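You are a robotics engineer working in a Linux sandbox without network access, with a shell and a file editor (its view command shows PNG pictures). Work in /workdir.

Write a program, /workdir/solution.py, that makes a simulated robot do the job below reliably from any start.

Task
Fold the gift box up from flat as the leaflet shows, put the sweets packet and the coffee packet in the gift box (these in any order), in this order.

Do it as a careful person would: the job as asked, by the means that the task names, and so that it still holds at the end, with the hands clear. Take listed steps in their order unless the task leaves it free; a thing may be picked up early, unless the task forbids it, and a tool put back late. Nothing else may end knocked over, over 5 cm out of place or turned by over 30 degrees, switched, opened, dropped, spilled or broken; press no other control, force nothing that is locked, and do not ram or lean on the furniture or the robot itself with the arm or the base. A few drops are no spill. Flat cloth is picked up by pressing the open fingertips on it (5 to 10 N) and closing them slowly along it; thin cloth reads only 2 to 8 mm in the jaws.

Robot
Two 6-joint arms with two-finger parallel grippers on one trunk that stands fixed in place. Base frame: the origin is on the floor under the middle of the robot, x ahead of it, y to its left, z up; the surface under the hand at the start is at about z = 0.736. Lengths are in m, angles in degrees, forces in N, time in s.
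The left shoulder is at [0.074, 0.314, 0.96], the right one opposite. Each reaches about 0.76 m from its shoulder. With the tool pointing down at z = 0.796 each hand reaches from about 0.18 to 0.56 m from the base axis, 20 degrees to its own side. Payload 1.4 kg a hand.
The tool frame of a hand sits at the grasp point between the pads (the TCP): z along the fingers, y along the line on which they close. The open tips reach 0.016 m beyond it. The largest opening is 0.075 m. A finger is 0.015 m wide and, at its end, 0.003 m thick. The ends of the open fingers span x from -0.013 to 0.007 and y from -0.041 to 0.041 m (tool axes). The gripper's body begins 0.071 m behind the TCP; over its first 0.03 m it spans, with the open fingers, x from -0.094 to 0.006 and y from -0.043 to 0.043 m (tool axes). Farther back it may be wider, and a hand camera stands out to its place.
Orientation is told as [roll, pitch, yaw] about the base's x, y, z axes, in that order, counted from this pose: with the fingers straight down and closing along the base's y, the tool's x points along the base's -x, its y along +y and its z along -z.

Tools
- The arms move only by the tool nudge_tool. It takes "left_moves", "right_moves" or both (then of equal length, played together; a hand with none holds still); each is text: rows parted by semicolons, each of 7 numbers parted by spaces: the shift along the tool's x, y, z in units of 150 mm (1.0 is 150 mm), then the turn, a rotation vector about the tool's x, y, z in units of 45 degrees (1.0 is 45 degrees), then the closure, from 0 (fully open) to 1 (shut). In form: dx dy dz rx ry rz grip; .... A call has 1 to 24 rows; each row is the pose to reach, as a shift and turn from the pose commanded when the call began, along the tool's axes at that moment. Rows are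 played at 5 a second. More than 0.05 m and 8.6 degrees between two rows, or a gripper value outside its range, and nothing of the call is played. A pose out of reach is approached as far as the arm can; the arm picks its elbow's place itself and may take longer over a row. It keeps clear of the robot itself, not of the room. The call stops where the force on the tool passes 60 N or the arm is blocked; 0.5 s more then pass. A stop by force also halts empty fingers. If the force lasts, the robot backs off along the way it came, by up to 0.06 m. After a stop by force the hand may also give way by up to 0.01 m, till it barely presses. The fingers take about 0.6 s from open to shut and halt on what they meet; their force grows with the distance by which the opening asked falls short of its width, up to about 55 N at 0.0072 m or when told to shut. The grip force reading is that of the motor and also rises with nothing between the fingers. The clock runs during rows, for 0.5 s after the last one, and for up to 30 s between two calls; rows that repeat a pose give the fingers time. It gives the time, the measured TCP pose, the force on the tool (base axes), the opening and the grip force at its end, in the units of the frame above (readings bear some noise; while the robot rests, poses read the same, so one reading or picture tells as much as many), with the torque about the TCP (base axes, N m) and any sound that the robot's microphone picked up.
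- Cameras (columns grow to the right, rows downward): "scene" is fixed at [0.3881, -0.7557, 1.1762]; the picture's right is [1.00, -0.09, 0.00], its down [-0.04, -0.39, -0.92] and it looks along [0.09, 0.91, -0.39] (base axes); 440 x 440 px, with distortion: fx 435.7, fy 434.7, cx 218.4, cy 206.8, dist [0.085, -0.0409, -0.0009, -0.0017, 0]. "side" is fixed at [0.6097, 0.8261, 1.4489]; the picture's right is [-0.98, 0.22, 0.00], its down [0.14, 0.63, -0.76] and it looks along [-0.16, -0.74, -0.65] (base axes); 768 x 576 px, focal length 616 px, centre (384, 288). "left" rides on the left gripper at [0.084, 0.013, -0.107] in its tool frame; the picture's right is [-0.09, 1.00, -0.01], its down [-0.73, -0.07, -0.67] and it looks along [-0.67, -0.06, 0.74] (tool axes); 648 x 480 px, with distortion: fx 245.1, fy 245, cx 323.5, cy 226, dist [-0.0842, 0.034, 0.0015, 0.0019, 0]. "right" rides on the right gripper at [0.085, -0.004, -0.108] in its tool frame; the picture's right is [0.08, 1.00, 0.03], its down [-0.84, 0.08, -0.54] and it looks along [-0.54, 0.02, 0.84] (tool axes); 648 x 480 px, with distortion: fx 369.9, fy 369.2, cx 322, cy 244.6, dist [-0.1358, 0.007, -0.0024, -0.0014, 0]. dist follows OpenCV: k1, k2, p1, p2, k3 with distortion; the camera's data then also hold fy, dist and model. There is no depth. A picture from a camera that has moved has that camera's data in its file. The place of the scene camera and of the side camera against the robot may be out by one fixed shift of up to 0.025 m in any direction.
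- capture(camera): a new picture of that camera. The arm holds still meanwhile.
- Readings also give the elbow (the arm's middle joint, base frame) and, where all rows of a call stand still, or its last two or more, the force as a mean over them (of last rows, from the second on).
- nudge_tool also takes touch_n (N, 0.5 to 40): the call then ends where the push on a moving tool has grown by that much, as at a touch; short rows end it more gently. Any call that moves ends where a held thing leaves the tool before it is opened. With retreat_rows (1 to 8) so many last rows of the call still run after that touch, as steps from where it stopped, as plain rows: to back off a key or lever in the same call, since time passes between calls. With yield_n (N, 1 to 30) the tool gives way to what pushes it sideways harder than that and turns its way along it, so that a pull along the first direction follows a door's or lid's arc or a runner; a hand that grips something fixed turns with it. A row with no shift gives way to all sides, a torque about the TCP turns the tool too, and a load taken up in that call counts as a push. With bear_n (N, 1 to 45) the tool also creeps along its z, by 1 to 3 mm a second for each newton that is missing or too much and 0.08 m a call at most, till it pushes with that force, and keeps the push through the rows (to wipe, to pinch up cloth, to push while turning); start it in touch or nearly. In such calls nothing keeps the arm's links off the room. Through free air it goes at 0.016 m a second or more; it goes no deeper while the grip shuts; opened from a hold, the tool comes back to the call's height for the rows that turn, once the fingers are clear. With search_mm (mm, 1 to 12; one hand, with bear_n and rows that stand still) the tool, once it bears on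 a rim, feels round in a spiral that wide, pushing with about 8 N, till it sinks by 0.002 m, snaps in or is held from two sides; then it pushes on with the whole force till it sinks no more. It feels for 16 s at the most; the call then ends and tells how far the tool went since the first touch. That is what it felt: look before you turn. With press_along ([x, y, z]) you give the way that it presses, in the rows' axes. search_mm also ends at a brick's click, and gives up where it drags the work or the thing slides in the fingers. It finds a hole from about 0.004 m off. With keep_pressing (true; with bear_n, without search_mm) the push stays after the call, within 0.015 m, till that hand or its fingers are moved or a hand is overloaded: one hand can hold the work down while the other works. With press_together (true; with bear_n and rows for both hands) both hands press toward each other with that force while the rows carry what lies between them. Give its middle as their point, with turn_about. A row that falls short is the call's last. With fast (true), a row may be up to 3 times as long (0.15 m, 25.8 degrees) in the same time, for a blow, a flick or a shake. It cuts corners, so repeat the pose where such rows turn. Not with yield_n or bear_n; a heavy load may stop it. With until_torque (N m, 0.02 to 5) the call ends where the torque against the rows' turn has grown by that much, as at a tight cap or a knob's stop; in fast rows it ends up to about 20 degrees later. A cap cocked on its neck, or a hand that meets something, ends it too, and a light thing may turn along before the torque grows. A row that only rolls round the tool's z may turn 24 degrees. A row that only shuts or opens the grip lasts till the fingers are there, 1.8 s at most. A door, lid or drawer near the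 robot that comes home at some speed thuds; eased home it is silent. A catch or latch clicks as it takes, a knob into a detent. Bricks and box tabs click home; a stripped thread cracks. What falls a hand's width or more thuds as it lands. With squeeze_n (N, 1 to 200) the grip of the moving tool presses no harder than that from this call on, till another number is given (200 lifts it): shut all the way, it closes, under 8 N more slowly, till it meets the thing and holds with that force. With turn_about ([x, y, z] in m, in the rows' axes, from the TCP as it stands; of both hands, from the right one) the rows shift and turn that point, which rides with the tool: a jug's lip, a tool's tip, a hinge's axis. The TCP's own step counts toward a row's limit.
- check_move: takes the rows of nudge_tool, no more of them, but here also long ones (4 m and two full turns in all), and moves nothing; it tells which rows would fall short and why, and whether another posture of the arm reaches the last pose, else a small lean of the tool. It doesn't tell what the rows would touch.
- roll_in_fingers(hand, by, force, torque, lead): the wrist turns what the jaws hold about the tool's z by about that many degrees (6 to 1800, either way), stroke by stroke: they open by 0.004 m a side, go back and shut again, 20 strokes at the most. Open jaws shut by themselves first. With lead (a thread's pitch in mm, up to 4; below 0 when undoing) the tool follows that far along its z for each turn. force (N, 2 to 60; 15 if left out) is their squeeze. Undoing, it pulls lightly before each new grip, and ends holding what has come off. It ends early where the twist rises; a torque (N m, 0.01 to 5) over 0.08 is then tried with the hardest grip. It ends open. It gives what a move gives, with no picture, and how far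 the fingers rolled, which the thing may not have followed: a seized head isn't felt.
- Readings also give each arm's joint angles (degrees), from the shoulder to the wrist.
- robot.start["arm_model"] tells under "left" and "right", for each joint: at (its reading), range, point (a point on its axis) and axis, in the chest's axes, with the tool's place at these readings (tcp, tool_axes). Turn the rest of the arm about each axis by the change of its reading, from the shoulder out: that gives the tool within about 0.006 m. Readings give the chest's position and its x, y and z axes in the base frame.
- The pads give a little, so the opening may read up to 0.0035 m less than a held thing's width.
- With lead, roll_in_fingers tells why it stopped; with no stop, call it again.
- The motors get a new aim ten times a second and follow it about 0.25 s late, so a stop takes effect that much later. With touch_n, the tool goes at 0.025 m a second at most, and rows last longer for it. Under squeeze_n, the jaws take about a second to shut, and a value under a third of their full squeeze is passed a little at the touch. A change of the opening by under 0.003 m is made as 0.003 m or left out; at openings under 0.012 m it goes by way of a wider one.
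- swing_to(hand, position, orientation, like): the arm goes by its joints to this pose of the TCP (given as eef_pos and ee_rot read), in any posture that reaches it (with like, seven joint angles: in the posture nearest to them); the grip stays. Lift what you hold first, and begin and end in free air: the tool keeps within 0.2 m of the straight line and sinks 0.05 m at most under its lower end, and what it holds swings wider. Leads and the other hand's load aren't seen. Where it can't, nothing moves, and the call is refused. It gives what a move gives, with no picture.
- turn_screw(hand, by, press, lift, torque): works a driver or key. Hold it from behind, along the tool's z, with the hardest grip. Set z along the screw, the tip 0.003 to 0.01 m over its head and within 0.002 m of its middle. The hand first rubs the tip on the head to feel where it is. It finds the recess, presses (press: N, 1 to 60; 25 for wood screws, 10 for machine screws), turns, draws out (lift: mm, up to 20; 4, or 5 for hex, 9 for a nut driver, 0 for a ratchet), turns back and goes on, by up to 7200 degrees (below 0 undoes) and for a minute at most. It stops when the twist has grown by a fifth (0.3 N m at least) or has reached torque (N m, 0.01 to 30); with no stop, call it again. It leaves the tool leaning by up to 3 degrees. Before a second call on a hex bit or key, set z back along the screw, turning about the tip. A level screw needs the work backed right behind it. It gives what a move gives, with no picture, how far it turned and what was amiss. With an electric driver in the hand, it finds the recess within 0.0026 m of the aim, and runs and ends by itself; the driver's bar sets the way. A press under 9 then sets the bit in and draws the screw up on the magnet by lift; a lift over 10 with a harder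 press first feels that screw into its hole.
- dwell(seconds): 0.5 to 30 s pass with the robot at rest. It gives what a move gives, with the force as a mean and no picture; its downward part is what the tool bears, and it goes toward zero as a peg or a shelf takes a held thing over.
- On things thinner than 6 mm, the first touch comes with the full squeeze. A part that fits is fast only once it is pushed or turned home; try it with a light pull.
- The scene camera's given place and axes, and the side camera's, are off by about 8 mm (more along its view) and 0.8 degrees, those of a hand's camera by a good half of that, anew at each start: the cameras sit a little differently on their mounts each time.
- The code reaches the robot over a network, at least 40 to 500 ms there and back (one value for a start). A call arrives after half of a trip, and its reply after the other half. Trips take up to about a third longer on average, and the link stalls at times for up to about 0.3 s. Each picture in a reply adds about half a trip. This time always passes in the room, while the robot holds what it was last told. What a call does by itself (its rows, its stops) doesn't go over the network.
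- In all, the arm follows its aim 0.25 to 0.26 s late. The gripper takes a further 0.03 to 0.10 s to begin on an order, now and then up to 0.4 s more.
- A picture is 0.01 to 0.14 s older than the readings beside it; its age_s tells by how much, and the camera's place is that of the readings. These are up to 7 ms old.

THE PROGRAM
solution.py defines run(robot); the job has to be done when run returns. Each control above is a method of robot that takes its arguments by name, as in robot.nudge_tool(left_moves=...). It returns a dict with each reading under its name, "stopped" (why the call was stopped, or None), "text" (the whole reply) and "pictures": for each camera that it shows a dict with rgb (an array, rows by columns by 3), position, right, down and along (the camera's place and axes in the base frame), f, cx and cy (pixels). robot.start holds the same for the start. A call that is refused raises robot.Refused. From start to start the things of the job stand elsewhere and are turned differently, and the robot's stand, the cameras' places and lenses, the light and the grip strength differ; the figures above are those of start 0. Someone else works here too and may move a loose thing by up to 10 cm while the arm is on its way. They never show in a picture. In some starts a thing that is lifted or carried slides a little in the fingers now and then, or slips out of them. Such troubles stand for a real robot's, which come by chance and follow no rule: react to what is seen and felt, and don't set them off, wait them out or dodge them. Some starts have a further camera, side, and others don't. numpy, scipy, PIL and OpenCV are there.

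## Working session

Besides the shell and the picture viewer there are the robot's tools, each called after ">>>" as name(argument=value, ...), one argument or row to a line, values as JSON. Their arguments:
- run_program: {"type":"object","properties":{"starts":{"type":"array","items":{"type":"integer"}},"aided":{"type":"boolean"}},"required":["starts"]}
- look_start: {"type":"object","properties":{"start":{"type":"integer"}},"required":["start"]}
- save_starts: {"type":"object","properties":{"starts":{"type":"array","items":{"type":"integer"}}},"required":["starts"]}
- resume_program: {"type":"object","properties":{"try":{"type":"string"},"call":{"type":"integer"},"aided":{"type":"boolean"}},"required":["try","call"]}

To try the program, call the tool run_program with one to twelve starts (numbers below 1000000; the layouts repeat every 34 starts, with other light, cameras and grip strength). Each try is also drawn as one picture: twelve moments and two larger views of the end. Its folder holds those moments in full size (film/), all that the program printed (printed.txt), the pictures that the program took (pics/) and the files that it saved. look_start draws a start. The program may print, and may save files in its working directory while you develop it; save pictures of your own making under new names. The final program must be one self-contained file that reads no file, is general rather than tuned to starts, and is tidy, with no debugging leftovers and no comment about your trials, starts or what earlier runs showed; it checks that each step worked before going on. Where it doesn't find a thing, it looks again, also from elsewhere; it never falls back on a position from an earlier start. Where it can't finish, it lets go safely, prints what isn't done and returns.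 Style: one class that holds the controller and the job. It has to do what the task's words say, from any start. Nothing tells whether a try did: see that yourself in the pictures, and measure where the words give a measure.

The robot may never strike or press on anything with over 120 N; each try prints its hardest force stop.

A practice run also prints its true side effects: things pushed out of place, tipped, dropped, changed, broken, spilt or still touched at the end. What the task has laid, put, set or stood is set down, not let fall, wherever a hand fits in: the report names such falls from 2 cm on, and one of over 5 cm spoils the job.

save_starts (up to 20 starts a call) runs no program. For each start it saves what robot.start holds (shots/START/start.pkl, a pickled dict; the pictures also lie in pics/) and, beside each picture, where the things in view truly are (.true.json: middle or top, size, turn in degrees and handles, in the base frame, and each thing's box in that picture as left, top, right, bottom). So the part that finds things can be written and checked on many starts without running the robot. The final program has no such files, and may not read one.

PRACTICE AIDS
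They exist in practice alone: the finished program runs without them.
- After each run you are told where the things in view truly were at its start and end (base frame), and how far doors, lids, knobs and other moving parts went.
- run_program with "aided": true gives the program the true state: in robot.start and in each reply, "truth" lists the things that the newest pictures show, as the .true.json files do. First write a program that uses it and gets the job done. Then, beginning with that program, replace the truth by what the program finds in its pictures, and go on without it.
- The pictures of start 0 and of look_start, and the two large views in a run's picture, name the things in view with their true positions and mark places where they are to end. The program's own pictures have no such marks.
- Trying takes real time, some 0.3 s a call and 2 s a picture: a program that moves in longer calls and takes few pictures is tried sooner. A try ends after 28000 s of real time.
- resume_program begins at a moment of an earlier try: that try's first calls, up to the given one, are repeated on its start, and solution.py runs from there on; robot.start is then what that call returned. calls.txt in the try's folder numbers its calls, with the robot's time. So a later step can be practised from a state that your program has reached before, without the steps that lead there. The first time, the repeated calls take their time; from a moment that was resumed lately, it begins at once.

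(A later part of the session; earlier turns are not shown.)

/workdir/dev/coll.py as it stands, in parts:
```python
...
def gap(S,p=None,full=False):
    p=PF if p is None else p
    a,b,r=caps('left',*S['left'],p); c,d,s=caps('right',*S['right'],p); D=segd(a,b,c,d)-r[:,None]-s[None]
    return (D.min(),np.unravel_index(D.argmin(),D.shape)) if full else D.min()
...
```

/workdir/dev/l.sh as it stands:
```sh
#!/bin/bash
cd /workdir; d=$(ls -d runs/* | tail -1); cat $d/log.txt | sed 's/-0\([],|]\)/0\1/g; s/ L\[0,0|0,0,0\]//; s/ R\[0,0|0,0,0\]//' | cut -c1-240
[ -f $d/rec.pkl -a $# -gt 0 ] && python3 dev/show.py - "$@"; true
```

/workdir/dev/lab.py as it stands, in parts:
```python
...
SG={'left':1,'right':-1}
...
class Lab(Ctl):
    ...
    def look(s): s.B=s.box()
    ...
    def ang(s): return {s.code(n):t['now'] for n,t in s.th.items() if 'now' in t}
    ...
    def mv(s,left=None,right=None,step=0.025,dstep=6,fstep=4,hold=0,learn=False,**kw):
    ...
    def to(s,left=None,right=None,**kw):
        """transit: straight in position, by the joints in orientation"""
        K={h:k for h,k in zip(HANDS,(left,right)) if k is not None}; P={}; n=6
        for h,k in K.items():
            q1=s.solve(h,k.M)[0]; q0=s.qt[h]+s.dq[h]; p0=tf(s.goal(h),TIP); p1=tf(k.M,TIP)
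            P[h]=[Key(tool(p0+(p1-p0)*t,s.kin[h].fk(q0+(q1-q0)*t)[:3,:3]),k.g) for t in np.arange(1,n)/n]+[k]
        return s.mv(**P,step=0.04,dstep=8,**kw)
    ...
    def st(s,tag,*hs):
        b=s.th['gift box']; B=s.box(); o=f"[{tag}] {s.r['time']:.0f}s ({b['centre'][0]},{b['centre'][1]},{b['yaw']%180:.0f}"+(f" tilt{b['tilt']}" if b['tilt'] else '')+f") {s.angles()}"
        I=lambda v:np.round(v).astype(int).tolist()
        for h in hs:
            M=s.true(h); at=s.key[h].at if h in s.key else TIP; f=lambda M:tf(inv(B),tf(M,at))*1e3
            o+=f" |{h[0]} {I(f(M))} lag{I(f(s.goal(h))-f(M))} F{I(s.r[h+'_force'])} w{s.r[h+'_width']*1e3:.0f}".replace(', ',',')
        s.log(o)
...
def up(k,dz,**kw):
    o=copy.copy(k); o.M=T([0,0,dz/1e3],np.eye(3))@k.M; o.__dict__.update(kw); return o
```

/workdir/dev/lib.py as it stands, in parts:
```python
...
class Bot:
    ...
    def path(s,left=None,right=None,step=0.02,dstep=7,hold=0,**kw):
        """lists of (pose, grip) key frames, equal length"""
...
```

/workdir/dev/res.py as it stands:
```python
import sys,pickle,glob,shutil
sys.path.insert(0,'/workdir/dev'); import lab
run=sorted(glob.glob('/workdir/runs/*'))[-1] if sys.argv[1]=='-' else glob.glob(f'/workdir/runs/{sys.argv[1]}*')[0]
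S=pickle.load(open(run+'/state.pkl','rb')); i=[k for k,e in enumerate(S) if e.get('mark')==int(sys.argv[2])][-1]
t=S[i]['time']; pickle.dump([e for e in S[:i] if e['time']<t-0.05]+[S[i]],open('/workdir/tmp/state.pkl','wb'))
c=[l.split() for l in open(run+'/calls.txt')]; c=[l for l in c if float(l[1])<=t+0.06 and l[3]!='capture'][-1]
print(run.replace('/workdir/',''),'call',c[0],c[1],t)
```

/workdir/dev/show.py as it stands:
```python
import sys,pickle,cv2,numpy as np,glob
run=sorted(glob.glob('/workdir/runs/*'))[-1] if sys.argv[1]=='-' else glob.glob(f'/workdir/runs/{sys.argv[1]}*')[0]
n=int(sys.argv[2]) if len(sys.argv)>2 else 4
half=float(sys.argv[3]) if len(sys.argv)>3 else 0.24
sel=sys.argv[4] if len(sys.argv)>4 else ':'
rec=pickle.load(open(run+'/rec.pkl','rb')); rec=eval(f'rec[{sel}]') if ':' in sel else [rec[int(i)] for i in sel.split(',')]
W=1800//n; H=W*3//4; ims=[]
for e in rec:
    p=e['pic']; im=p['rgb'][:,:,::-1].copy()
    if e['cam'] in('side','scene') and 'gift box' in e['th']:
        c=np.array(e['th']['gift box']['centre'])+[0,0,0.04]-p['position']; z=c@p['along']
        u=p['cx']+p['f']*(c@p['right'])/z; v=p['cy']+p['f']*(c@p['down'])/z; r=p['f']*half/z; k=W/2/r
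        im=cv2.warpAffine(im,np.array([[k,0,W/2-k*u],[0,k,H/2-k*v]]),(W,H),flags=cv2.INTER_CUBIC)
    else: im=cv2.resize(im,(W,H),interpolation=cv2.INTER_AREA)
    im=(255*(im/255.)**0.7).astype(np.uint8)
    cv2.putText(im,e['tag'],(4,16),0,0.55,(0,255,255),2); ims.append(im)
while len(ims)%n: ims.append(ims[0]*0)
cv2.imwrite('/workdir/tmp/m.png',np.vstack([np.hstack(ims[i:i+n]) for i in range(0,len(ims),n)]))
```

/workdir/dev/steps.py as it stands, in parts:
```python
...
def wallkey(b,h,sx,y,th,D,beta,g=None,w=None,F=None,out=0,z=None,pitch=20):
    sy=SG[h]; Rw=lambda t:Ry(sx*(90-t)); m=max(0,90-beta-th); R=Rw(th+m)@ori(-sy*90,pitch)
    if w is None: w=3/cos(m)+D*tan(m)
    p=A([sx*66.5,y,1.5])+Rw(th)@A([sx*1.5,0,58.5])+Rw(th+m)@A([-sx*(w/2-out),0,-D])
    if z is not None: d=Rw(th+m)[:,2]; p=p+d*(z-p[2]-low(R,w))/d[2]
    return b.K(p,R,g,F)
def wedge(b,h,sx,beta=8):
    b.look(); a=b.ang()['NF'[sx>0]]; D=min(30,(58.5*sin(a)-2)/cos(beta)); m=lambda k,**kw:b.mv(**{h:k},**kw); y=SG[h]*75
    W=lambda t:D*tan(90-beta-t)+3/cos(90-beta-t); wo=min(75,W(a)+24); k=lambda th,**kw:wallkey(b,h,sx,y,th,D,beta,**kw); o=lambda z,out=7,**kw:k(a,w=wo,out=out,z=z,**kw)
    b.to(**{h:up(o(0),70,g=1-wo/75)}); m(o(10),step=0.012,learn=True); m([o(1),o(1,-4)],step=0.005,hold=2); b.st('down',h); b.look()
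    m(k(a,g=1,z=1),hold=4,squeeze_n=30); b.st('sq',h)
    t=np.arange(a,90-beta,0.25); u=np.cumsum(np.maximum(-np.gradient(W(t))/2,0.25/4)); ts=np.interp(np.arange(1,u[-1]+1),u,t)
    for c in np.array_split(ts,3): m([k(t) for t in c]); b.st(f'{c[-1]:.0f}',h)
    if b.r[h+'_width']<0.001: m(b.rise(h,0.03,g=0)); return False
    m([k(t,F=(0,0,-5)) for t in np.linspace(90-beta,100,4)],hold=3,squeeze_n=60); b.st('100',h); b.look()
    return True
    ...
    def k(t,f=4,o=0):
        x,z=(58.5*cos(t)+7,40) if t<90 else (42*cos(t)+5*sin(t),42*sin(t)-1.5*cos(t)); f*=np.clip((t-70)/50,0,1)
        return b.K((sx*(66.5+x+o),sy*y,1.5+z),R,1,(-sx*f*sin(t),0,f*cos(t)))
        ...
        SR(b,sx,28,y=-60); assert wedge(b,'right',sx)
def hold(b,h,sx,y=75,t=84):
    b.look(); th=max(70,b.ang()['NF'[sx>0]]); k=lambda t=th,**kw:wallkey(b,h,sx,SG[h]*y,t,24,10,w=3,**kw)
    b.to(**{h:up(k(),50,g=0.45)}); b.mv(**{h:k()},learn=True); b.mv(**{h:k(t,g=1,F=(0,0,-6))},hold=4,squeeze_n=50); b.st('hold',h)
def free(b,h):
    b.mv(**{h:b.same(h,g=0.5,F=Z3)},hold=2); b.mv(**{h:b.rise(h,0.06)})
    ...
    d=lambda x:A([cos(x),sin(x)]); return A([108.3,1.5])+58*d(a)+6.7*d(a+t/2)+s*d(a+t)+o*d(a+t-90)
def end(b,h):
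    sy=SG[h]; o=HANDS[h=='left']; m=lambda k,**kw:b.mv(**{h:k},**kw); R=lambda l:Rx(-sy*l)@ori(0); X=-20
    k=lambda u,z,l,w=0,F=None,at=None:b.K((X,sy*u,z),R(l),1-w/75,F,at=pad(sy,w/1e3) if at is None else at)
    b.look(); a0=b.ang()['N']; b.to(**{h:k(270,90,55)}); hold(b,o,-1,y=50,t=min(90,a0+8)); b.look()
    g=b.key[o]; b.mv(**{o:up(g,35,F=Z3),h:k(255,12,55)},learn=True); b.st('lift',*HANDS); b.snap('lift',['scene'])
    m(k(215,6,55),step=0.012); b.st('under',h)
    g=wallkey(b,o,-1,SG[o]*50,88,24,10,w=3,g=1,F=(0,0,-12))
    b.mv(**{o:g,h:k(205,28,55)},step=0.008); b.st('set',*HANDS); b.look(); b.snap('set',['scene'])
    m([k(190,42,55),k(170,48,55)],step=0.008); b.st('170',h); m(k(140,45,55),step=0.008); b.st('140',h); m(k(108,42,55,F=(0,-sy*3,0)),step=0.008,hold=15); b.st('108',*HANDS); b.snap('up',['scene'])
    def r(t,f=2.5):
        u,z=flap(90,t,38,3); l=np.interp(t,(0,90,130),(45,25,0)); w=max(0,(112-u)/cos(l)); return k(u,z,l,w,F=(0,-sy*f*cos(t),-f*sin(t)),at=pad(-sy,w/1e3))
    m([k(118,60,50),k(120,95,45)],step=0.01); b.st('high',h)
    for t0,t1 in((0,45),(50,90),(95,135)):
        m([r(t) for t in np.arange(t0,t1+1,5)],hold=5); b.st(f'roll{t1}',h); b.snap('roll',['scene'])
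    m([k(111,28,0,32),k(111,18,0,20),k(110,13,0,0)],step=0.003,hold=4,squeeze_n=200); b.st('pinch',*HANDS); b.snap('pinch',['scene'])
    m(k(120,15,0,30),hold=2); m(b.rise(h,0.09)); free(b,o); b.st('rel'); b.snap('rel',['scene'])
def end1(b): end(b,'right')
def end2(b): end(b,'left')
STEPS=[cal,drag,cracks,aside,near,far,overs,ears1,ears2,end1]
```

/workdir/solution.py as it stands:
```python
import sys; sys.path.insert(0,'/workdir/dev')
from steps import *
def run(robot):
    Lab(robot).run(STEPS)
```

>>> resume_program(
  try="runs/028_start4",
  call=62,
  aided=true,
)

```text
start 4: the program crashed; ended at 184 s after 37 calls; force stops 0; side effects: none; picture: runs/034_start4/film.png
truly, at the start (base frame, m): gift box middle [0.407, -0.094, 0.732], turned -87.0 degrees; sweets packet middle [0.253, 0.223, 0.745], turned -95.0 degrees; gift box inside top [0.411, -0.094, 0.734], turned -87.0 degrees; coffee packet middle [0.424, -0.394, 0.749], turned 28.0 degrees; gift box left front ear middle [0.306, 0.036, 0.732], turned to 0.0 degrees (shut 90.0, open 0.0); gift box left outer wall middle [0.4, 0.044, 0.732], turned to 0.0 degrees (shut 90.0, open 0.0); gift box left wall top middle [0.398, 0.076, 0.732], turned to 0.0 degrees (shut 90.0, open 0.0); gift box left inner wall middle [0.397, 0.108, 0.732], turned to 0.0 degrees (shut 90.0, open 0.0); gift box front wall middle [0.311, -0.099, 0.732], turned to 0.0 degrees (shut 90.0, open 0.0); gift box right front ear middle [0.319, -0.233, 0.732], turned to 0.0 degrees (shut 90.0, open 0.0); gift box right wall top middle [0.415, -0.263, 0.732], turned to 0.0 degrees (shut 90.0, open 0.0); gift box left back ear middle [0.494, 0.045, 0.732], turned to 0.0 degrees (shut 90.0, open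 0.0); gift box right outer wall middle [0.414, -0.231, 0.732], turned to 0.0 degrees (shut 90.0, open 0.0); gift box right inner wall middle [0.417, -0.295, 0.732], turned to 0.0 degrees (shut 90.0, open 0.0); gift box back wall middle [0.502, -0.089, 0.732], turned to 0.0 degrees (shut 90.0, open 0.0); gift box right back ear middle [0.508, -0.224, 0.732], turned to 0.0 degrees (shut 90.0, open 0.0)
truly, at the end (base frame, m): gift box middle [0.376, -0.027, 0.732], turned -71.0 degrees; sweets packet middle [0.335, 0.421, 0.745], turned -95.0 degrees; gift box inside top [0.379, -0.026, 0.734], turned -71.0 degrees; coffee packet middle [0.424, -0.394, 0.749], turned 28.0 degrees; gift box left front ear middle [0.247, 0.07, 0.748], turned to -1.5 degrees (shut 90.0, open 0.0); gift box front wall middle [0.291, -0.057, 0.75], turned to 36.9 degrees (shut 90.0, open 0.0); gift box left outer wall middle [0.33, 0.103, 0.732], turned to 0.0 degrees (shut 90.0, open 0.0); gift box right front ear middle [0.337, -0.184, 0.749], turned to -0.0 degrees (shut 90.0, open 0.0); gift box left wall top middle [0.319, 0.133, 0.732], turned to -0.0 degrees (shut 90.0, open 0.0); gift box right outer wall middle [0.421, -0.157, 0.732], turned to 0.1 degrees (shut 90.0, open 0.0); gift box right wall top middle [0.432, -0.187, 0.732], turned to -0.0 degrees (shut 90.0, open 0.0); gift box left inner wall middle [0.309, 0.163, 0.732], turned to -0.0 degrees (shut 90.0, open 0.0); gift box right inner wall middle [0.443, -0.217, 0.732], turned to 0.0 degrees (shut 90.0, open 0.0); gift box right back ear middle [0.504, -0.125, 0.748], turned to 0.1 degrees (shut 90.0, open 0.0); gift box left back ear middle [0.415, 0.129, 0.748], turned to -0.0 degrees (shut 90.0, open 0.0); gift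 box back wall middle [0.461, 0.003, 0.749], turned to 35.7 degrees (shut 90.0, open 0.0)
truly, parts that move: gift box left front ear turns from 90 (shut) to 0 (open) degrees: 0 at the start, -1.9 to 0 on the way, -1.5 at the end; gift box left outer wall turns from 90 (shut) to 0 (open) degrees: 0 at the start, 0 to 0.1 on the way, 0 at the end; gift box left wall top turns from 90 (shut) to 0 (open) degrees: 0 at the start, 0 to 0 on the way, -0 at the end; gift box left inner wall turns from 90 (shut) to 0 (open) degrees: 0 at the start, 0 to 0 on the way, -0 at the end; gift box front wall turns from 90 (shut) to 0 (open) degrees: 0 at the start, 0 to 96.2 on the way, 36.9 at the end; gift box right front ear turns from 90 (shut) to 0 (open) degrees: 0 at the start, 0 to 0 on the way, -0 at the end; gift box right wall top turns from 90 (shut) to 0 (open) degrees: 0 at the start, 0 to 0 on the way, -0 at the end; gift box left back ear turns from 90 (shut) to 0 (open) degrees: 0 at the start, 0 to 0 on the way, -0 at the end
Traceback (most recent call last):
  File "solution.py", line 4, in run
    Lab(robot).run(STEPS)
    ~~~~~~~~~~~~~~^^^^^^^
  File "/workdir/dev/lab.py", line 123, in run
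    f=steps[s.step]; s.log('==',s.step,f.__name__); s.look(); f(s); s.step+=1; s.keep(s.step)
                                                              ~^^^
  File "/workdir/dev/steps.py", line 70, in overs
    b.to(**{h:b.K((0,SG[h]*150,110),ori(-SG[h]*90,22))}); hold(b,o,-sx,y=50,t=84 if sx<0 else 88); over(b,h,sx); free(b,o); b.st('free')
                                                                                                   ~~~~^^^^^^^^
  File "/workdir/dev/steps.py", line 46, in over
    b.to(**{h:up(k(a,0,12),50)}); m(k(a,0,12),learn=True)
    ~~~~^^^^^^^^^^^^^^^^^^^^^^^^
  File "/workdir/dev/lab.py", line 95, in to
    return s.mv(**P,step=0.04,dstep=8,**kw)
           ~~~~^^^^^^^^^^^^^^^^^^^^^^^^^^^^
  File "/workdir/dev/lab.py", line 80, in mv
    if s.short: raise RuntimeError('short')
                ^^^^^^^^^^^^^^^^^^^^^^^^^^^
RuntimeError: short
```

```bash
cd /workdir; dev/l.sh 4 0.2 -8: | grep -v 'ik short'
```

```text
resumed 113.4 113.4
== 4 near
[down] 119s (0.39,-0.006,92) W[16,14] |r [-95,-77,7] lag[9,2,1] F[-7,-3,7] w63
[sq] 121s (0.407,-0.002,91) W[26,14] |r [-105,-75,17] lag[-12,-6,-11] F[1,0,6] w25
[29] 123s (0.411,0.0,90) W[42,14] |r [-102,-76,30] lag[-21,-10,-14] F[-1,-2,3] w14
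[54] 125s (0.395,0.003,92) W[73,15] |r [-80,-76,46] lag[-19,-8,-11] F[0,0,-2] w3
[82] 128s (0.399,0.006,93 tilt2) W[78,15] |r [-75,-78,50] lag[-8,-7,-4] F[-6,-3,2] w2
[100] 130s (0.408,0.005,93) W[96,15] |r [-64,-80,46] lag[-15,-4,-1] F[-6,-2,4] w2
[near] 132s (0.426,0.008,97) W[48,15]
== 5 far
[down] 138s (0.426,0.008,97) W[48,15] L[0?,0|0,0,0] |r [88,-76,7] lag[-1,2,0] F[-4,-3,2] w63
[sq] 140s (0.421,0.01,96) W[47,24] L[0?,0|0,0,0] |r [105,-79,15] lag[3,2,-9] F[2,2,8] w30
[28] 142s (0.421,0.01,96) W[47,37] L[0?,0|0,0,0] |r [105,-80,27] lag[6,3,-11] F[4,3,3] w18
[57] 145s (0.43,0.009,96 tilt5) W[47,64] L[0?,0|0,0,0] |r [84,-78,58] lag[5,3,-20] F[4,0,2] w5
[82] 147s (0.425,0.006,96) W[47,79] L[0?,0|0,0,0] |r [74,-77,49] lag[1,5,-2] F[12,3,2] w2
[100] 149s (0.418,0.004,96) W[47,96] |r [60,-77,48] lag[7,6,-2] F[6,0,9] w2
[far] 152s (0.394,0.007,91) W[47,48] L[0?,0|0,0,0]
== 6 overs
[hold] 160s (0.377,0.011,81 tilt29) W[47,33] |r [86,-52,10] lag[9,14,25] F[9,3,-1] w0
[top] 171s (0.35,-0.023,103 tilt17) W[39,26] L[-2,0|0,0,0] |l [33,86,14] lag[-6,-2,2] F[-6,3,3] w0 |r [95,-52,13] lag[12,7,23] F[7,3,0] w0
[rel] 174s (0.351,-0.023,103 tilt19) W[39,27] L[-2,0|0,0,0]
[free] 177s (0.375,-0.026,109) W[39,36] L[-2,0|0,0,0]
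[hold] 183s (0.376,-0.027,109) W[37,36] L[-2,0|0,0,0] |l [-73,64,22] lag[5,-13,14] F[-4,3,1] w0
   !! right hand out of reach, approached as far as the arm can: row 2 (row 2: the arm would meet the other arm; short by 0.009 m and 2.0 degrees)
```

```bash
cd /workdir; ls runs/034_start4/film | tail -4; tail -3 runs/034_start4/calls.txt | cut -c1-300; python3 - <<'E'
import sys,pickle; sys.path.insert(0,'dev')
from lab import *
S=pickle.load(open('runs/034_start4/state.pkl','rb'))
for e in S[-6:]:
    d=e['d']; print(e['time'],[(np.round(d['cmd'][h][:3,3],3).tolist(),np.degrees(d['qc'][h]).round().tolist()) for h in HANDS], gap({h:(d['cmd'][h],d['grip'][h],d['qc'][h]) for h in HANDS},full=True))
E
cat dev/coll.py; tail -5 runs/034_start4/log.txt | cut -c1-200
```

```text
08_169s.png
09_171s.png
10_181s.png
11_184s.png
97 181.5 s nudge_tool
98 183.3 s nudge_tool
99 184.4 s nudge_tool
176.6 [([0.301, 0.068, 0.853], [42.0, 12.0, 121.0, 32.0, 74.0, -56.0]), ([0.471, -0.038, 0.856], [30.0, 52.0, 57.0, 64.0, 68.0, -61.0])] (np.float64(0.08217625180530126), (np.int64(9), np.int64(5)))
178.4 [([0.301, 0.068, 0.853], [42.0, 12.0, 121.0, 32.0, 74.0, -56.0]), ([0.363, -0.145, 0.859], [25.0, 12.0, 119.0, 33.0, 73.0, -53.0])] (np.float64(0.09534686581582746), (np.int64(4), np.int64(4)))
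180.3 [([0.281, -0.021, 0.834], [60.0, 20.0, 117.0, 16.0, 96.0, -15.0]), ([0.363, -0.145, 0.859], [25.0, 12.0, 119.0, 33.0, 73.0, -53.0])] (np.float64(0.027734484358674504), (np.int64(4), np.int64(4)))
181.5 [([0.278, -0.005, 0.775], [59.0, 28.0, 123.0, 5.0, 96.0, -15.0]), ([0.363, -0.145, 0.859], [25.0, 12.0, 119.0, 33.0, 73.0, -53.0])] (np.float64(0.03473631979652554), (np.int64(9), np.int64(5)))
183.3 [([0.282, 0.005, 0.767], [52.0, 31.0, 118.0, 14.0, 83.0, -21.0]), ([0.363, -0.145, 0.859], [25.0, 12.0, 119.0, 33.0, 73.0, -53.0])] (np.float64(0.016047010107779397), (np.int64(9), np.int64(4)))
184.4 [([0.282, 0.005, 0.767], [52.0, 31.0, 118.0, 14.0, 83.0, -21.0]), ([0.381, -0.128, 0.85], [25.0, 20.0, 111.0, 37.0, 71.0, -58.0])] (np.float64(0.015843579475693925), (np.int64(9), np.int64(5)))
from ctl import *
import re
KIN={h:Kin(AM[h]) for h in HANDS}
def caps(h,M,g,q,p):
    """capsules (a,b,r) of one arm"""
    _,J,P=KIN[h].fk(q,True); X=J[3:].T; t=lambda *v:tf(M,A(v,float)); w=0.0375*(1-g); C=[]
    for s in(-1,1):
        C+=[(t(-0.003,s*w,0.01),t(-0.003,s*(w+p[0]),-0.07),p[1]),(t(-0.003,s*w,0.0),t(p[2],s*(w+p[3]),p[4]),p[5])]
        C+=[(t(p[6],s*p[7],p[8]),t(p[9],s*p[7],p[8]),p[10])]
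    C+=[(t(-0.046,0,p[11]),t(-0.046,0,p[12]),p[13]),(t(-0.02,0,-0.12),t(p[14],0,p[15]),p[16]),(t(p[17],0,p[18]),t(p[17],0,p[18]+1e-4),p[19])]
    n=np.cross(X[3],X[4]); w5=P[4]
    C+=[(w5+X[4]*p[20],w5+X[4]*p[21],p[22]),(P[3]+X[3]*p[23],P[3]-X[3]*p[23],p[24]),(P[3],w5,p[25]),(P[2]+n*0,P[3],p[26])]
    return A([c[0] for c in C]),A([c[1] for c in C]),A([c[2] for c in C])
def segd(a,b,c,d):
    a=a[:,None];u=(b[:,None]-a);c=c[None];v=d[None]-c;w=a-c
    uu=(u*u).sum(-1);vv=(v*v).sum(-1);uv=(u*v).sum(-1);uw=(u*w).sum(-1);vw=(v*w).sum(-1)
    s=np.clip((uv*vw-vv*uw)/(uu*vv-uv**2+1e-14),0,1); t=np.clip((uv*s+vw)/vv,0,1); s=np.clip((uv*t-uw)/uu,0,1)
    return np.linalg.norm(w+u*s[...,None]-v*t[...,None],axis=-1)
P0=A([0.008,0.008,-0.08,0.006,-0.07,0.008,-0.085,0.03,-0.087,0.0,0.012,-0.10,-0.17,0.03,0.07,-0.11,0.006,0.088,-0.112,0.018,-0.03,0.03,0.034,0.02,0.034,0.03,0.03])
try: PF=np.load('/workdir/dev/coll.npy')
except Exception: PF=P0
def gap(S,p=None,full=False):
    p=PF if p is None else p
    a,b,r=caps('left',*S['left'],p); c,d,s=caps('right',*S['right'],p); D=segd(a,b,c,d)-r[:,None]-s[None]
    return (D.min(),np.unravel_index(D.argmin(),D.shape)) if full else D.min()
if __name__=='__main__':
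    from scipy.optimize import least_squares
    D=pickle.load(open('/workdir/runs/019_start29/coll.pkl','rb')); E=[]
    for e in D:
        m=re.findall(r'\(row (\d+): ([^;]*); short by ([\d.]+)',e['text'])
        if any('other arm' not in x[1] for x in m): continue
        if m:
            k=min(int(x[0]) for x in m)
            if k<2: continue
            t=(k-1-0.75)/22
        else: continue
        S={}
        for h in HANDS: M=lerp(*e['P'][h],t); S[h]=(M,e['g'][h],KIN[h].ik(M,None)[0])
        E.append((S,bool(m)))
    print(len(E),sum(e[1] for e in E))
    fk0={h:KIN[h].fk for h in HANDS}; cache={}
    for h in HANDS: KIN[h].fk=(lambda q,full,h=h:cache.get((h,q.tobytes())) or cache.setdefault((h,q.tobytes()),fk0[h](q,True)))
    def res(p): return np.r_[[gap(S,p) if c else min(0,gap(S,p)) for S,c in E],(p-P0)*0.25]
    print('init',np.percentile(res(P0)[:len(E)],[2,10,50,90,98]).round(3))
    p=least_squares(res,P0,bounds=(P0-0.03+0.027*np.isin(range(27),[1,5,10,16]),P0+0.03),loss='soft_l1',f_scale=0.004,max_nfev=25,diff_step=1e-3,x_scale=0.01).x
    print(np.percentile(res(p)[:len(E)],[1,5,25,50,75,95,99]).round(4)); print(p.round(3)); np.save('/workdir/dev/coll.npy',p)
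[top] 171s (0.35,-0.023,103 tilt17) W[39,26] L[-2,0|0,0,0] R[0,0|0,-0,0] |l [33,86,14] lag[-6,-2,2] F[-6,3,3] w0 |r [95,-52,13] lag[12,7,23] F[7,3,0] w0
[rel] 174s (0.351,-0.023,103 tilt19) W[39,27] L[-2,0|0,0,0] R[0,0|0,-0,0]
[free] 177s (0.375,-0.026,109) W[39,36] L[-2,0|0,-0,-0] R[-0,0|0,-0,0]
[hold] 183s (0.376,-0.027,109) W[37,36] L[-2,-0|0,-0,-0] R[-0,0|0,-0,0] |l [-73,64,22] lag[5,-13,14] F[-4,3,1] w0
   !! right hand out of reach, approached as far as the arm can: row 2 (row 2: the arm would meet the other arm; short by 0.009 m and 2.0 degrees)
```

```bash
cd /workdir; python3 - <<'E'
s=open('dev/steps.py').read()
i=s.index("def hold("); j=s.index("def free(")
s=s[:i]+'''def hold(b,h,sx,y=75,t=86,beta=8):
    b.look(); a=b.ang()['NF'[sx>0]]; D=26; k=lambda t,**kw:wallkey(b,h,sx,SG[h]*y,t,D,beta,**kw); m=lambda k,**kw:b.mv(**{h:k},**kw)
    W=lambda t:D*tan(max(0,90-beta-t))+3; wo=W(a)+32; o=k(a,w=wo,out=14)
    b.to(**{h:up(o,55,g=1-wo/75)}); m(o,learn=True); m(k(a,g=1),hold=4,squeeze_n=50)
    m([k(u) for u in np.linspace(a,t,int(abs(t-a)/4)+2)]); b.st('pinched',h)
    B=b.B; b.B=T([0.39,0,b.z0],np.eye(3)); m(k(t),step=0.015,learn=True); m(k(t,F=(0,0,-8)),hold=1); b.st('hold',h)
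'''+s[j:]
s=s.replace("np.linspace(90-beta,100,4)],hold=3","np.linspace(90-beta,114,7)],hold=12").replace("t=84 if sx<0 else 88","t=84 if sx<0 else 86")
s=s.replace("a0=b.ang()['N']; b.to(**{h:k(270,90,55)}); hold(b,o,-1,y=50,t=min(90,a0+8))","b.to(**{h:k(290,90,55)}); hold(b,o,-1,y=50,t=89)")
open('dev/steps.py','w').write(s)
E
python3 dev/res.py 028 4; python3 dev/dry.py -
```

```text
runs/028_start4 call 62 113.4 113.4
resumed 113.4 113.4
== 4 near
== 5 far
== 6 overs
== 7 ears1
== 8 ears2
== 9 end1
```

>>> resume_program(
  try="runs/028_start4",
  call=62,
  aided=true,
)

```text
start 4: the program ran to its end; ended at 368 s after 142 calls; force stops 0; side effects: giftbox right inner is still touched; picture: runs/035_start4/film.png
truly, at the start (base frame, m): gift box middle [0.407, -0.094, 0.732], turned -87.0 degrees; sweets packet middle [0.253, 0.223, 0.745], turned -95.0 degrees; gift box inside top [0.411, -0.094, 0.734], turned -87.0 degrees; coffee packet middle [0.424, -0.394, 0.749], turned 28.0 degrees; gift box left front ear middle [0.306, 0.036, 0.732], turned to 0.0 degrees (shut 90.0, open 0.0); gift box left outer wall middle [0.4, 0.044, 0.732], turned to 0.0 degrees (shut 90.0, open 0.0); gift box left wall top middle [0.398, 0.076, 0.732], turned to 0.0 degrees (shut 90.0, open 0.0); gift box left inner wall middle [0.397, 0.108, 0.732], turned to 0.0 degrees (shut 90.0, open 0.0); gift box front wall middle [0.311, -0.099, 0.732], turned to 0.0 degrees (shut 90.0, open 0.0); gift box right front ear middle [0.319, -0.233, 0.732], turned to 0.0 degrees (shut 90.0, open 0.0); gift box right wall top middle [0.415, -0.263, 0.732], turned to 0.0 degrees (shut 90.0, open 0.0); gift box left back ear middle [0.494, 0.045, 0.732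], turned to 0.0 degrees (shut 90.0, open 0.0); gift box right outer wall middle [0.414, -0.231, 0.732], turned to 0.0 degrees (shut 90.0, open 0.0); gift box right inner wall middle [0.417, -0.295, 0.732], turned to 0.0 degrees (shut 90.0, open 0.0); gift box back wall middle [0.502, -0.089, 0.732], turned to 0.0 degrees (shut 90.0, open 0.0); gift box right back ear middle [0.508, -0.224, 0.732], turned to 0.0 degrees (shut 90.0, open 0.0)
truly, at the end (base frame, m): gift box middle [0.38, 0.021, 0.732], turned -91.0 degrees; sweets packet middle [0.335, 0.421, 0.745], turned -95.0 degrees; gift box inside top [0.384, 0.021, 0.734], turned -91.0 degrees; coffee packet middle [0.424, -0.394, 0.749], turned 28.0 degrees; gift box right inner wall middle [0.379, -0.085, 0.815], turned to 50.1 degrees (shut 90.0, open 0.0); gift box right wall top middle [0.379, -0.104, 0.791], turned to 11.2 degrees (shut 90.0, open 0.0); gift box right front ear middle [0.339, -0.085, 0.763], turned to 86.6 degrees (shut 90.0, open 0.0); gift box front wall middle [0.31, 0.022, 0.761], turned to 83.1 degrees (shut 90.0, open 0.0); gift box right outer wall middle [0.379, -0.096, 0.76], turned to 73.3 degrees (shut 90.0, open 0.0); gift box left front ear middle [0.342, 0.128, 0.763], turned to 86.0 degrees (shut 90.0, open 0.0); gift box right back ear middle [0.43, -0.086, 0.77], turned to 87.2 degrees (shut 90.0, open 0.0); gift box left back ear middle [0.433, 0.125, 0.77], turned to 89.9 degrees (shut 90.0, open 0.0); gift box left outer wall middle [0.382, 0.158, 0.732], turned to 0.1 degrees (shut 90.0, open 0.0); gift box back wall middle [0.459, 0.02, 0.759], turned to 64.9 degrees (shut 90.0, open 0.0); gift box left wall top middle [0.383, 0.191, 0.732], turned to -0.0 degrees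 (shut 90.0, open 0.0); gift box left inner wall middle [0.383, 0.223, 0.732], turned to 0.0 degrees (shut 90.0, open 0.0)
truly, parts that move: gift box left front ear turns from 90 (shut) to 0 (open) degrees: 0 at the start, -16.1 to 150.4 on the way, 86 at the end; gift box left outer wall turns from 90 (shut) to 0 (open) degrees: 0 at the start, 0 to 0.8 on the way, 0.1 at the end; gift box left wall top turns from 90 (shut) to 0 (open) degrees: 0 at the start, 0 to 0 on the way, -0 at the end; gift box left inner wall turns from 90 (shut) to 0 (open) degrees: 0 at the start, 0 to 0 on the way, 0 at the end; gift box front wall turns from 90 (shut) to 0 (open) degrees: 0 at the start, 0 to 144.2 on the way, 83.1 at the end; gift box right front ear turns from 90 (shut) to 0 (open) degrees: 0 at the start, -16.1 to 149 on the way, 86.6 at the end; gift box right wall top turns from 90 (shut) to 0 (open) degrees: 0 at the start, 0 to 22.1 on the way, 11.2 at the end; gift box left back ear turns from 90 (shut) to 0 (open) degrees: 0 at the start, 0 to 156.9 on the way, 89.9 at the end
```

```bash
cd /workdir; dev/l.sh 4 0.2 -8: | grep -v 'ik short' | grep -v '^\[\(down\|sq\|2.\|5.\|82\|pinched\)\]'
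```

```text
resumed 113.4 113.4
== 4 near
[100] 132s (0.408,0.006,93) W[110,15] |r [-55,-81,43] lag[-13,-5,-1] F[-6,-2,5] w2
[near] 135s (0.43,0.01,98) W[60,15]
== 5 far
[100] 153s (0.428,0.01,97) W[59,112] |r [49,-76,46] lag[2,1,-3] F[1,-1,7] w2
[far] 156s (0.401,0.013,89) W[59,60]
== 6 overs
[hold] 168s (0.39,0.0,90) W[59,83] R[0,0|1,0,0] |r [68,-51,23] lag[1,0,11] F[7,5,9] w2
[top] 179s (0.394,0.001,90) W[144,84] L[-16,0|0,0,0] R[-16,0|0,0,0] |l [-30,53,30] lag[-2,-4,-14] F[-8,4,14] w0 |r [67,-50,23] lag[-1,-1,11] F[5,2,10] w2
[rel] 182s (0.394,0.001,90) W[83,84] L[-3,0|0,0,0] R[-3,0|0,0,0]
[free] 184s (0.383,0.0,87) W[82,60] L[-3,0|0,0,0] R[-3,0|0,0,0]
[hold] 194s (0.391,-0.003,89) W[85,60] L[-3,0|0,0,0] R[-3,0|0,0,0] |l [-71,50,34] lag[0,2,0] F[-2,0,12] w2
[top] 205s (0.391,-0.003,89) W[86,112] L[-3,0|0,0,0] R[-3,0|0,0,0] |l [-70,50,34] lag[-1,2,0] F[-3,1,13] w2 |r [58,-47,25] lag[-30,-3,-9] F[4,-2,7] w0
[rel] 208s (0.391,-0.003,89) W[86,65] L[-3,0|1,0,0] R[-3,0|1,0,0]
[free] 211s (0.39,-0.002,89) W[82,65] L[-3,0|1,0,0] R[-3,0|1,0,0]
== 7 ears1
[hold] 220s (0.397,0.002,90) W[85,64] L[-3,0|1,0,0] R[-3,0|1,0,0] |r [-72,-76,34] lag[-4,-1,0] F[3,1,15] w2
[ear] 232s (0.402,-0.002,87) W[85,64] L[150,0|0,0,0] R[-3,0|1,0,0] |l [-47,75,42] lag[-7,-1,-1] F[6,-2,-1] w0 |r [-72,-75,34] lag[-5,-1,0] F[0,1,14] w2
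[rel] 234s (0.402,-0.002,87) W[85,64] L[87,0|0,0,0] R[-3,0|1,0,0]
[hold] 247s (0.397,-0.001,89) W[85,64] L[87,0|0,0,0] R[-3,0|0,0,0] |l [-73,74,33] lag[-4,1,1] F[1,-1,9] w2
[ear] 259s (0.401,0.004,92) W[85,64] L[87,0|0,0,0] R[149,0|0,0,0] |l [-72,74,33] lag[-4,0,1] F[1,0,12] w2 |r [-46,-75,43] lag[-8,1,-2] F[6,2,-1] w0
[rel] 261s (0.401,0.004,92) W[85,64] L[87,0|0,0,0] R[86,0|0,0,0]
[done] 264s (0.399,0.005,93) W[82,64] L[87,0|0,0,0] R[86,0|0,0,0]
== 8 ears2
[hold] 275s (0.396,-0.003,90) W[82,87] L[86,0|0,0,0] R[86,0|0,0,0] |r [64,-72,35] lag[-2,-1,-1] F[-2,-2,11] w2
[ear] 286s (0.395,-0.003,90) W[82,87] L[86,156|0,0,0] R[86,0|0,0,0] |l [48,76,44] lag[-2,-5,-3] F[-7,5,2] w0 |r [65,-72,35] lag[-2,-1,-1] F[-1,-2,12] w2
[rel] 289s (0.395,-0.003,90) W[82,87] L[86,90|0,0,0] R[86,0|0,0,0]
[hold] 303s (0.388,0.001,90) W[82,84] L[86,90|0,0,0] R[85,0|0,0,0] |l [68,74,33] lag[3,0,1] F[-5,1,12] w2
[ear] 314s (0.386,0.002,89) W[82,84] L[86,90|0,0,0] R[85,158|0,0,0] |l [68,75,33] lag[3,0,1] F[-5,1,11] w2 |r [53,-80,42] lag[-4,8,0] F[-7,-5,2] w0
[rel] 317s (0.386,0.002,89) W[82,84] L[86,90|0,0,0] R[85,91|0,0,0]
[done] 320s (0.377,0.003,91) W[82,65] L[86,90|0,0,0] R[85,91|0,0,0]
== 9 end1
[hold] 332s (0.389,0.003,90) W[90,65] L[86,90|1,0,0] R[85,91|0,0,0] |l [-69,48,29] lag[2,-2,5] F[0,-1,7] w2
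[lift] 333s (0.387,0.002,90 tilt17) W[73,65] L[86,90|1,0,0] R[85,91|1,0,0] |l [-64,47,71] lag[0,0,-2] F[1,0,-4] w2 |r [-20,-256,13] lag[2,2,-1] F[0,-2,2] w0
[under] 335s (0.385,0.004,90 tilt17) W[73,65] L[86,90|1,0,0] R[85,91|1,0,0] |r [-14,-218,3] lag[-3,2,3] F[4,-4,-4] w0
[set] 336s (0.379,0.016,90) W[90,65] L[86,90|1,0,0] R[85,91|10,6,5] |l [-69,48,28] lag[12,-10,8] F[0,2,16] w2 |r [-8,-221,25] lag[-3,3,3] F[5,-6,-5] w0
[170] 339s (0.379,0.016,90) W[90,65] L[86,90|1,0,0] R[86,91|30,10,9] |r [-15,-174,43] lag[-5,4,5] F[5,-5,-4] w0
[140] 340s (0.379,0.016,90) W[90,65] L[86,90|1,0,0] R[87,91|50,2,2] |r [-15,-145,42] lag[-5,5,3] F[5,-4,-4] w0
[108] 345s (0.379,0.016,90) W[90,65] L[86,90|1,0,0] R[91,91|90,1,1] |l [-69,48,28] lag[12,-11,8] F[-1,2,18] w2 |r [-16,-108,43] lag[-4,0,-1] F[0,-5,3] w0
[high] 347s (0.379,0.016,90) W[90,65] L[86,90|1,0,0] R[89,91|83,2,1] |r [-14,-119,93] lag[-6,0,2] F[0,-2,-4] w0
[roll45] 351s (0.379,0.016,90) W[90,65] L[86,90|1,0,0] R[90,94|90,22,19] |r [-17,-76,100] lag[-3,-5,-5] F[-5,-4,4] w38
[roll90] 354s (0.379,0.016,90) W[90,66] L[86,90|1,0,0] R[90,96|90,14,63] |r [-17,-63,77] lag[-3,-3,-9] F[-5,-4,6] w52
[roll135] 358s (0.379,0.017,90) W[90,67] L[86,90|1,0,0] R[90,97|90,10,76] |r [-17,-65,69] lag[-3,-9,-32] F[-1,0,21] w39
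[pinch] 362s (0.38,0.017,90) W[90,69] L[86,90|1,0,0] R[103,100|91,19,69] |l [-70,47,28] lag[11,-11,8] F[0,1,17] w2 |r [-17,-95,66] lag[-4,-16,-53] F[1,0,23] w0
[rel] 368s (0.38,0.021,89) W[83,65] L[86,90|0,0,0] R[87,87|73,11,50]
```

```bash
cd /workdir
python3 - <<'E'
s=open('dev/steps.py').read()
s=s.replace("def end(b,h):","def end(b,h,sx=1):").replace("X=-20","X=20*sx").replace("hold(b,o,-1,y=50,t=89)","hold(b,o,sx,y=50,t=89)").replace("wallkey(b,o,-1,SG[o]*50,88,24,10","wallkey(b,o,sx,SG[o]*50,89,26,8")
s=s.replace("for t0,t1 in((0,45),(50,90),(95,135)):","for t0,t1 in((0,80),(85,110),(115,135)):").replace("(112-u)/cos(l)","(118-u)/cos(l)")
s=s.replace("m([k(111,28,0,32),k(111,18,0,20),k(110,13,0,0)]","m([k(115,28,0,36),k(112,18,0,20),k(110,13,0,0)]")
open('dev/steps.py','w').write(s)
E
python3 dev/res.py 035 9; python3 dev/dry.py -
```

```text
runs/035_start4 call 173 319.5 319.5
resumed 319.5 319.5
== 9 end1
```

>>> resume_program(
  try="runs/035_start4",
  call=173,
  aided=true,
)

```text
start 4: the program ran to its end; ended at 369 s after 30 calls; force stops 0; side effects: none; picture: runs/036_start4/film.png
truly, at the start (base frame, m): gift box middle [0.407, -0.094, 0.732], turned -87.0 degrees; sweets packet middle [0.253, 0.223, 0.745], turned -95.0 degrees; gift box inside top [0.411, -0.094, 0.734], turned -87.0 degrees; coffee packet middle [0.424, -0.394, 0.749], turned 28.0 degrees; gift box left front ear middle [0.306, 0.036, 0.732], turned to 0.0 degrees (shut 90.0, open 0.0); gift box left outer wall middle [0.4, 0.044, 0.732], turned to 0.0 degrees (shut 90.0, open 0.0); gift box left wall top middle [0.398, 0.076, 0.732], turned to 0.0 degrees (shut 90.0, open 0.0); gift box left inner wall middle [0.397, 0.108, 0.732],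 turned to 0.0 degrees (shut 90.0, open 0.0); gift box front wall middle [0.311, -0.099, 0.732], turned to 0.0 degrees (shut 90.0, open 0.0); gift box right front ear middle [0.319, -0.233, 0.732], turned to 0.0 degrees (shut 90.0, open 0.0); gift box right wall top middle [0.415, -0.263, 0.732], turned to 0.0 degrees (shut 90.0, open 0.0); gift box left back ear middle [0.494, 0.045, 0.732], turned to 0.0 degrees (shut 90.0, open 0.0); gift box right outer wall middle [0.414, -0.231, 0.732], turned to 0.0 degrees (shut 90.0, open 0.0); gift box right inner wall middle [0.417, -0.295, 0.732], turned to 0.0 degrees (shut 90.0, open 0.0); gift box back wall middle [0.502, -0.089, 0.732], turned to 0.0 degrees (shut 90.0, open 0.0); gift box right back ear middle [0.508, -0.224, 0.732], turned to 0.0 degrees (shut 90.0, open 0.0)
truly, at the end (base frame, m): gift box middle [0.368, 0.009, 0.732], turned -89.0 degrees; sweets packet middle [0.335, 0.421, 0.745], turned -95.0 degrees; gift box inside top [0.372, 0.009, 0.734], turned -89.0 degrees; coffee packet middle [0.424, -0.393, 0.749], turned 28.0 degrees; gift box right inner wall middle [0.37, -0.11, 0.799], turned to 43.9 degrees (shut 90.0, open 0.0); gift box right back ear middle [0.421, -0.096, 0.77], turned to 89.4 degrees (shut 90.0, open 0.0); gift box right wall top middle [0.371, -0.135, 0.781], turned to 53.1 degrees (shut 90.0, open 0.0); gift box back wall middle [0.447, 0.01, 0.759], turned to 65.0 degrees (shut 90.0, open 0.0); gift box left back ear middle [0.418, 0.115, 0.77], turned to 89.9 degrees (shut 90.0, open 0.0); gift box right outer wall middle [0.37, -0.118, 0.755], turned to 51.4 degrees (shut 90.0, open 0.0); gift box right front ear middle [0.33, -0.099, 0.763], turned to 85.8 degrees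 (shut 90.0, open 0.0); gift box left front ear middle [0.326, 0.115, 0.763], turned to 85.9 degrees (shut 90.0, open 0.0); gift box left outer wall middle [0.366, 0.146, 0.732], turned to 0.3 degrees (shut 90.0, open 0.0); gift box front wall middle [0.298, 0.008, 0.761], turned to 82.8 degrees (shut 90.0, open 0.0); gift box left wall top middle [0.365, 0.179, 0.733], turned to -0.0 degrees (shut 90.0, open 0.0); gift box left inner wall middle [0.365, 0.21, 0.733], turned to -0.0 degrees (shut 90.0, open 0.0)
truly, parts that move: gift box left front ear turns from 90 (shut) to 0 (open) degrees: 0 at the start, -16.1 to 150.4 on the way, 85.9 at the end; gift box left outer wall turns from 90 (shut) to 0 (open) degrees: 0 at the start, 0 to 0.9 on the way, 0.3 at the end; gift box left wall top turns from 90 (shut) to 0 (open) degrees: 0 at the start, 0 to 0 on the way, -0 at the end; gift box left inner wall turns from 90 (shut) to 0 (open) degrees: 0 at the start, 0 to 0 on the way, -0 at the end; gift box front wall turns from 90 (shut) to 0 (open) degrees: 0 at the start, 0 to 144.2 on the way, 82.8 at the end; gift box right front ear turns from 90 (shut) to 0 (open) degrees: 0 at the start, -16.1 to 149 on the way, 85.8 at the end; gift box right wall top turns from 90 (shut) to 0 (open) degrees: 0 at the start, 0 to 92.9 on the way, 53.1 at the end; gift box left back ear turns from 90 (shut) to 0 (open) degrees: 0 at the start, 0 to 156.9 on the way, 89.9 at the end
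```

```bash
cd /workdir; dev/l.sh 4 0.2 -8: | grep -v 'ik short'
```

```text
resumed 319.5 319.5
== 9 end1
[pinched] 330s (0.373,0.005,91) W[81,87] L[86,90|0,0,0] R[85,91|0,0,0] |l [66,48,33] lag[4,1,1] F[7,-3,0] w2
[hold] 332s (0.389,0.0,90) W[81,88] L[86,90|0,0,0] R[85,91|0,0,0] |l [66,51,29] lag[2,0,5] F[0,-1,9] w2
[lift] 334s (0.389,0.001,89 tilt12) W[81,75] L[86,90|0,0,0] R[85,91|1,0,0] |l [66,50,61] lag[1,1,8] F[1,-1,-3] w2 |r [22,-256,12] lag[1,1,0] F[0,-2,3] w0
[under] 335s (0.388,0.001,89 tilt12) W[81,75] L[86,90|0,0,0] R[85,91|1,0,0] |r [26,-217,2] lag[-2,2,4] F[6,-4,-5] w0
[set] 337s (0.378,0.008,90) W[81,86] L[86,90|0,0,0] R[85,91|11,6,6] |l [66,48,29] lag[12,-6,5] F[0,1,15] w2 |r [33,-217,24] lag[-2,4,4] F[6,-5,-5] w0
[170] 339s (0.378,0.008,90) W[81,86] L[86,90|0,0,0] R[85,91|30,10,9] |r [25,-175,42] lag[-5,5,6] F[6,-5,-4] w0
[140] 341s (0.378,0.008,90) W[81,86] L[86,90|0,0,0] R[85,91|48,3,3] |r [25,-146,40] lag[-5,6,5] F[6,-4,-3] w0
[108] 345s (0.378,0.008,90) W[81,86] L[86,90|0,0,0] R[91,92|90,1,1] |l [66,49,29] lag[12,-7,5] F[0,0,15] w2 |r [24,-108,41] lag[-4,0,1] F[5,-5,-2] w0
[high] 348s (0.378,0.008,90) W[81,86] L[86,90|0,0,0] R[88,91|82,2,1] |r [27,-121,92] lag[-7,1,3] F[-1,-1,-4] w0
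[roll80] 352s (0.378,0.008,90) W[81,86] L[86,90|0,0,0] R[93,93|91,56,13] |r [24,-63,78] lag[-4,-4,-4] F[-7,-2,4] w58
[roll110] 356s (0.378,0.008,90) W[83,86] L[86,90|0,0,0] R[92,91|87,84,14] |r [23,-62,58] lag[-3,-4,-5] F[-7,-3,4] w55
[roll135] 358s (0.378,0.008,90) W[85,86] L[86,90|0,0,0] R[89,89|88,93,37] |r [24,-71,36] lag[-4,-2,1] F[-2,1,4] w45
[pinch] 362s (0.378,0.008,90) W[84,86] L[86,90|1,0,0] R[89,90|89,82,86] |l [66,49,28] lag[12,-6,6] F[-1,0,15] w2 |r [25,-102,34] lag[-5,-8,-21] F[5,2,8] w14
[rel] 368s (0.368,0.009,91) W[83,65] L[86,90|0,0,0] R[86,89|51,53,44]
```

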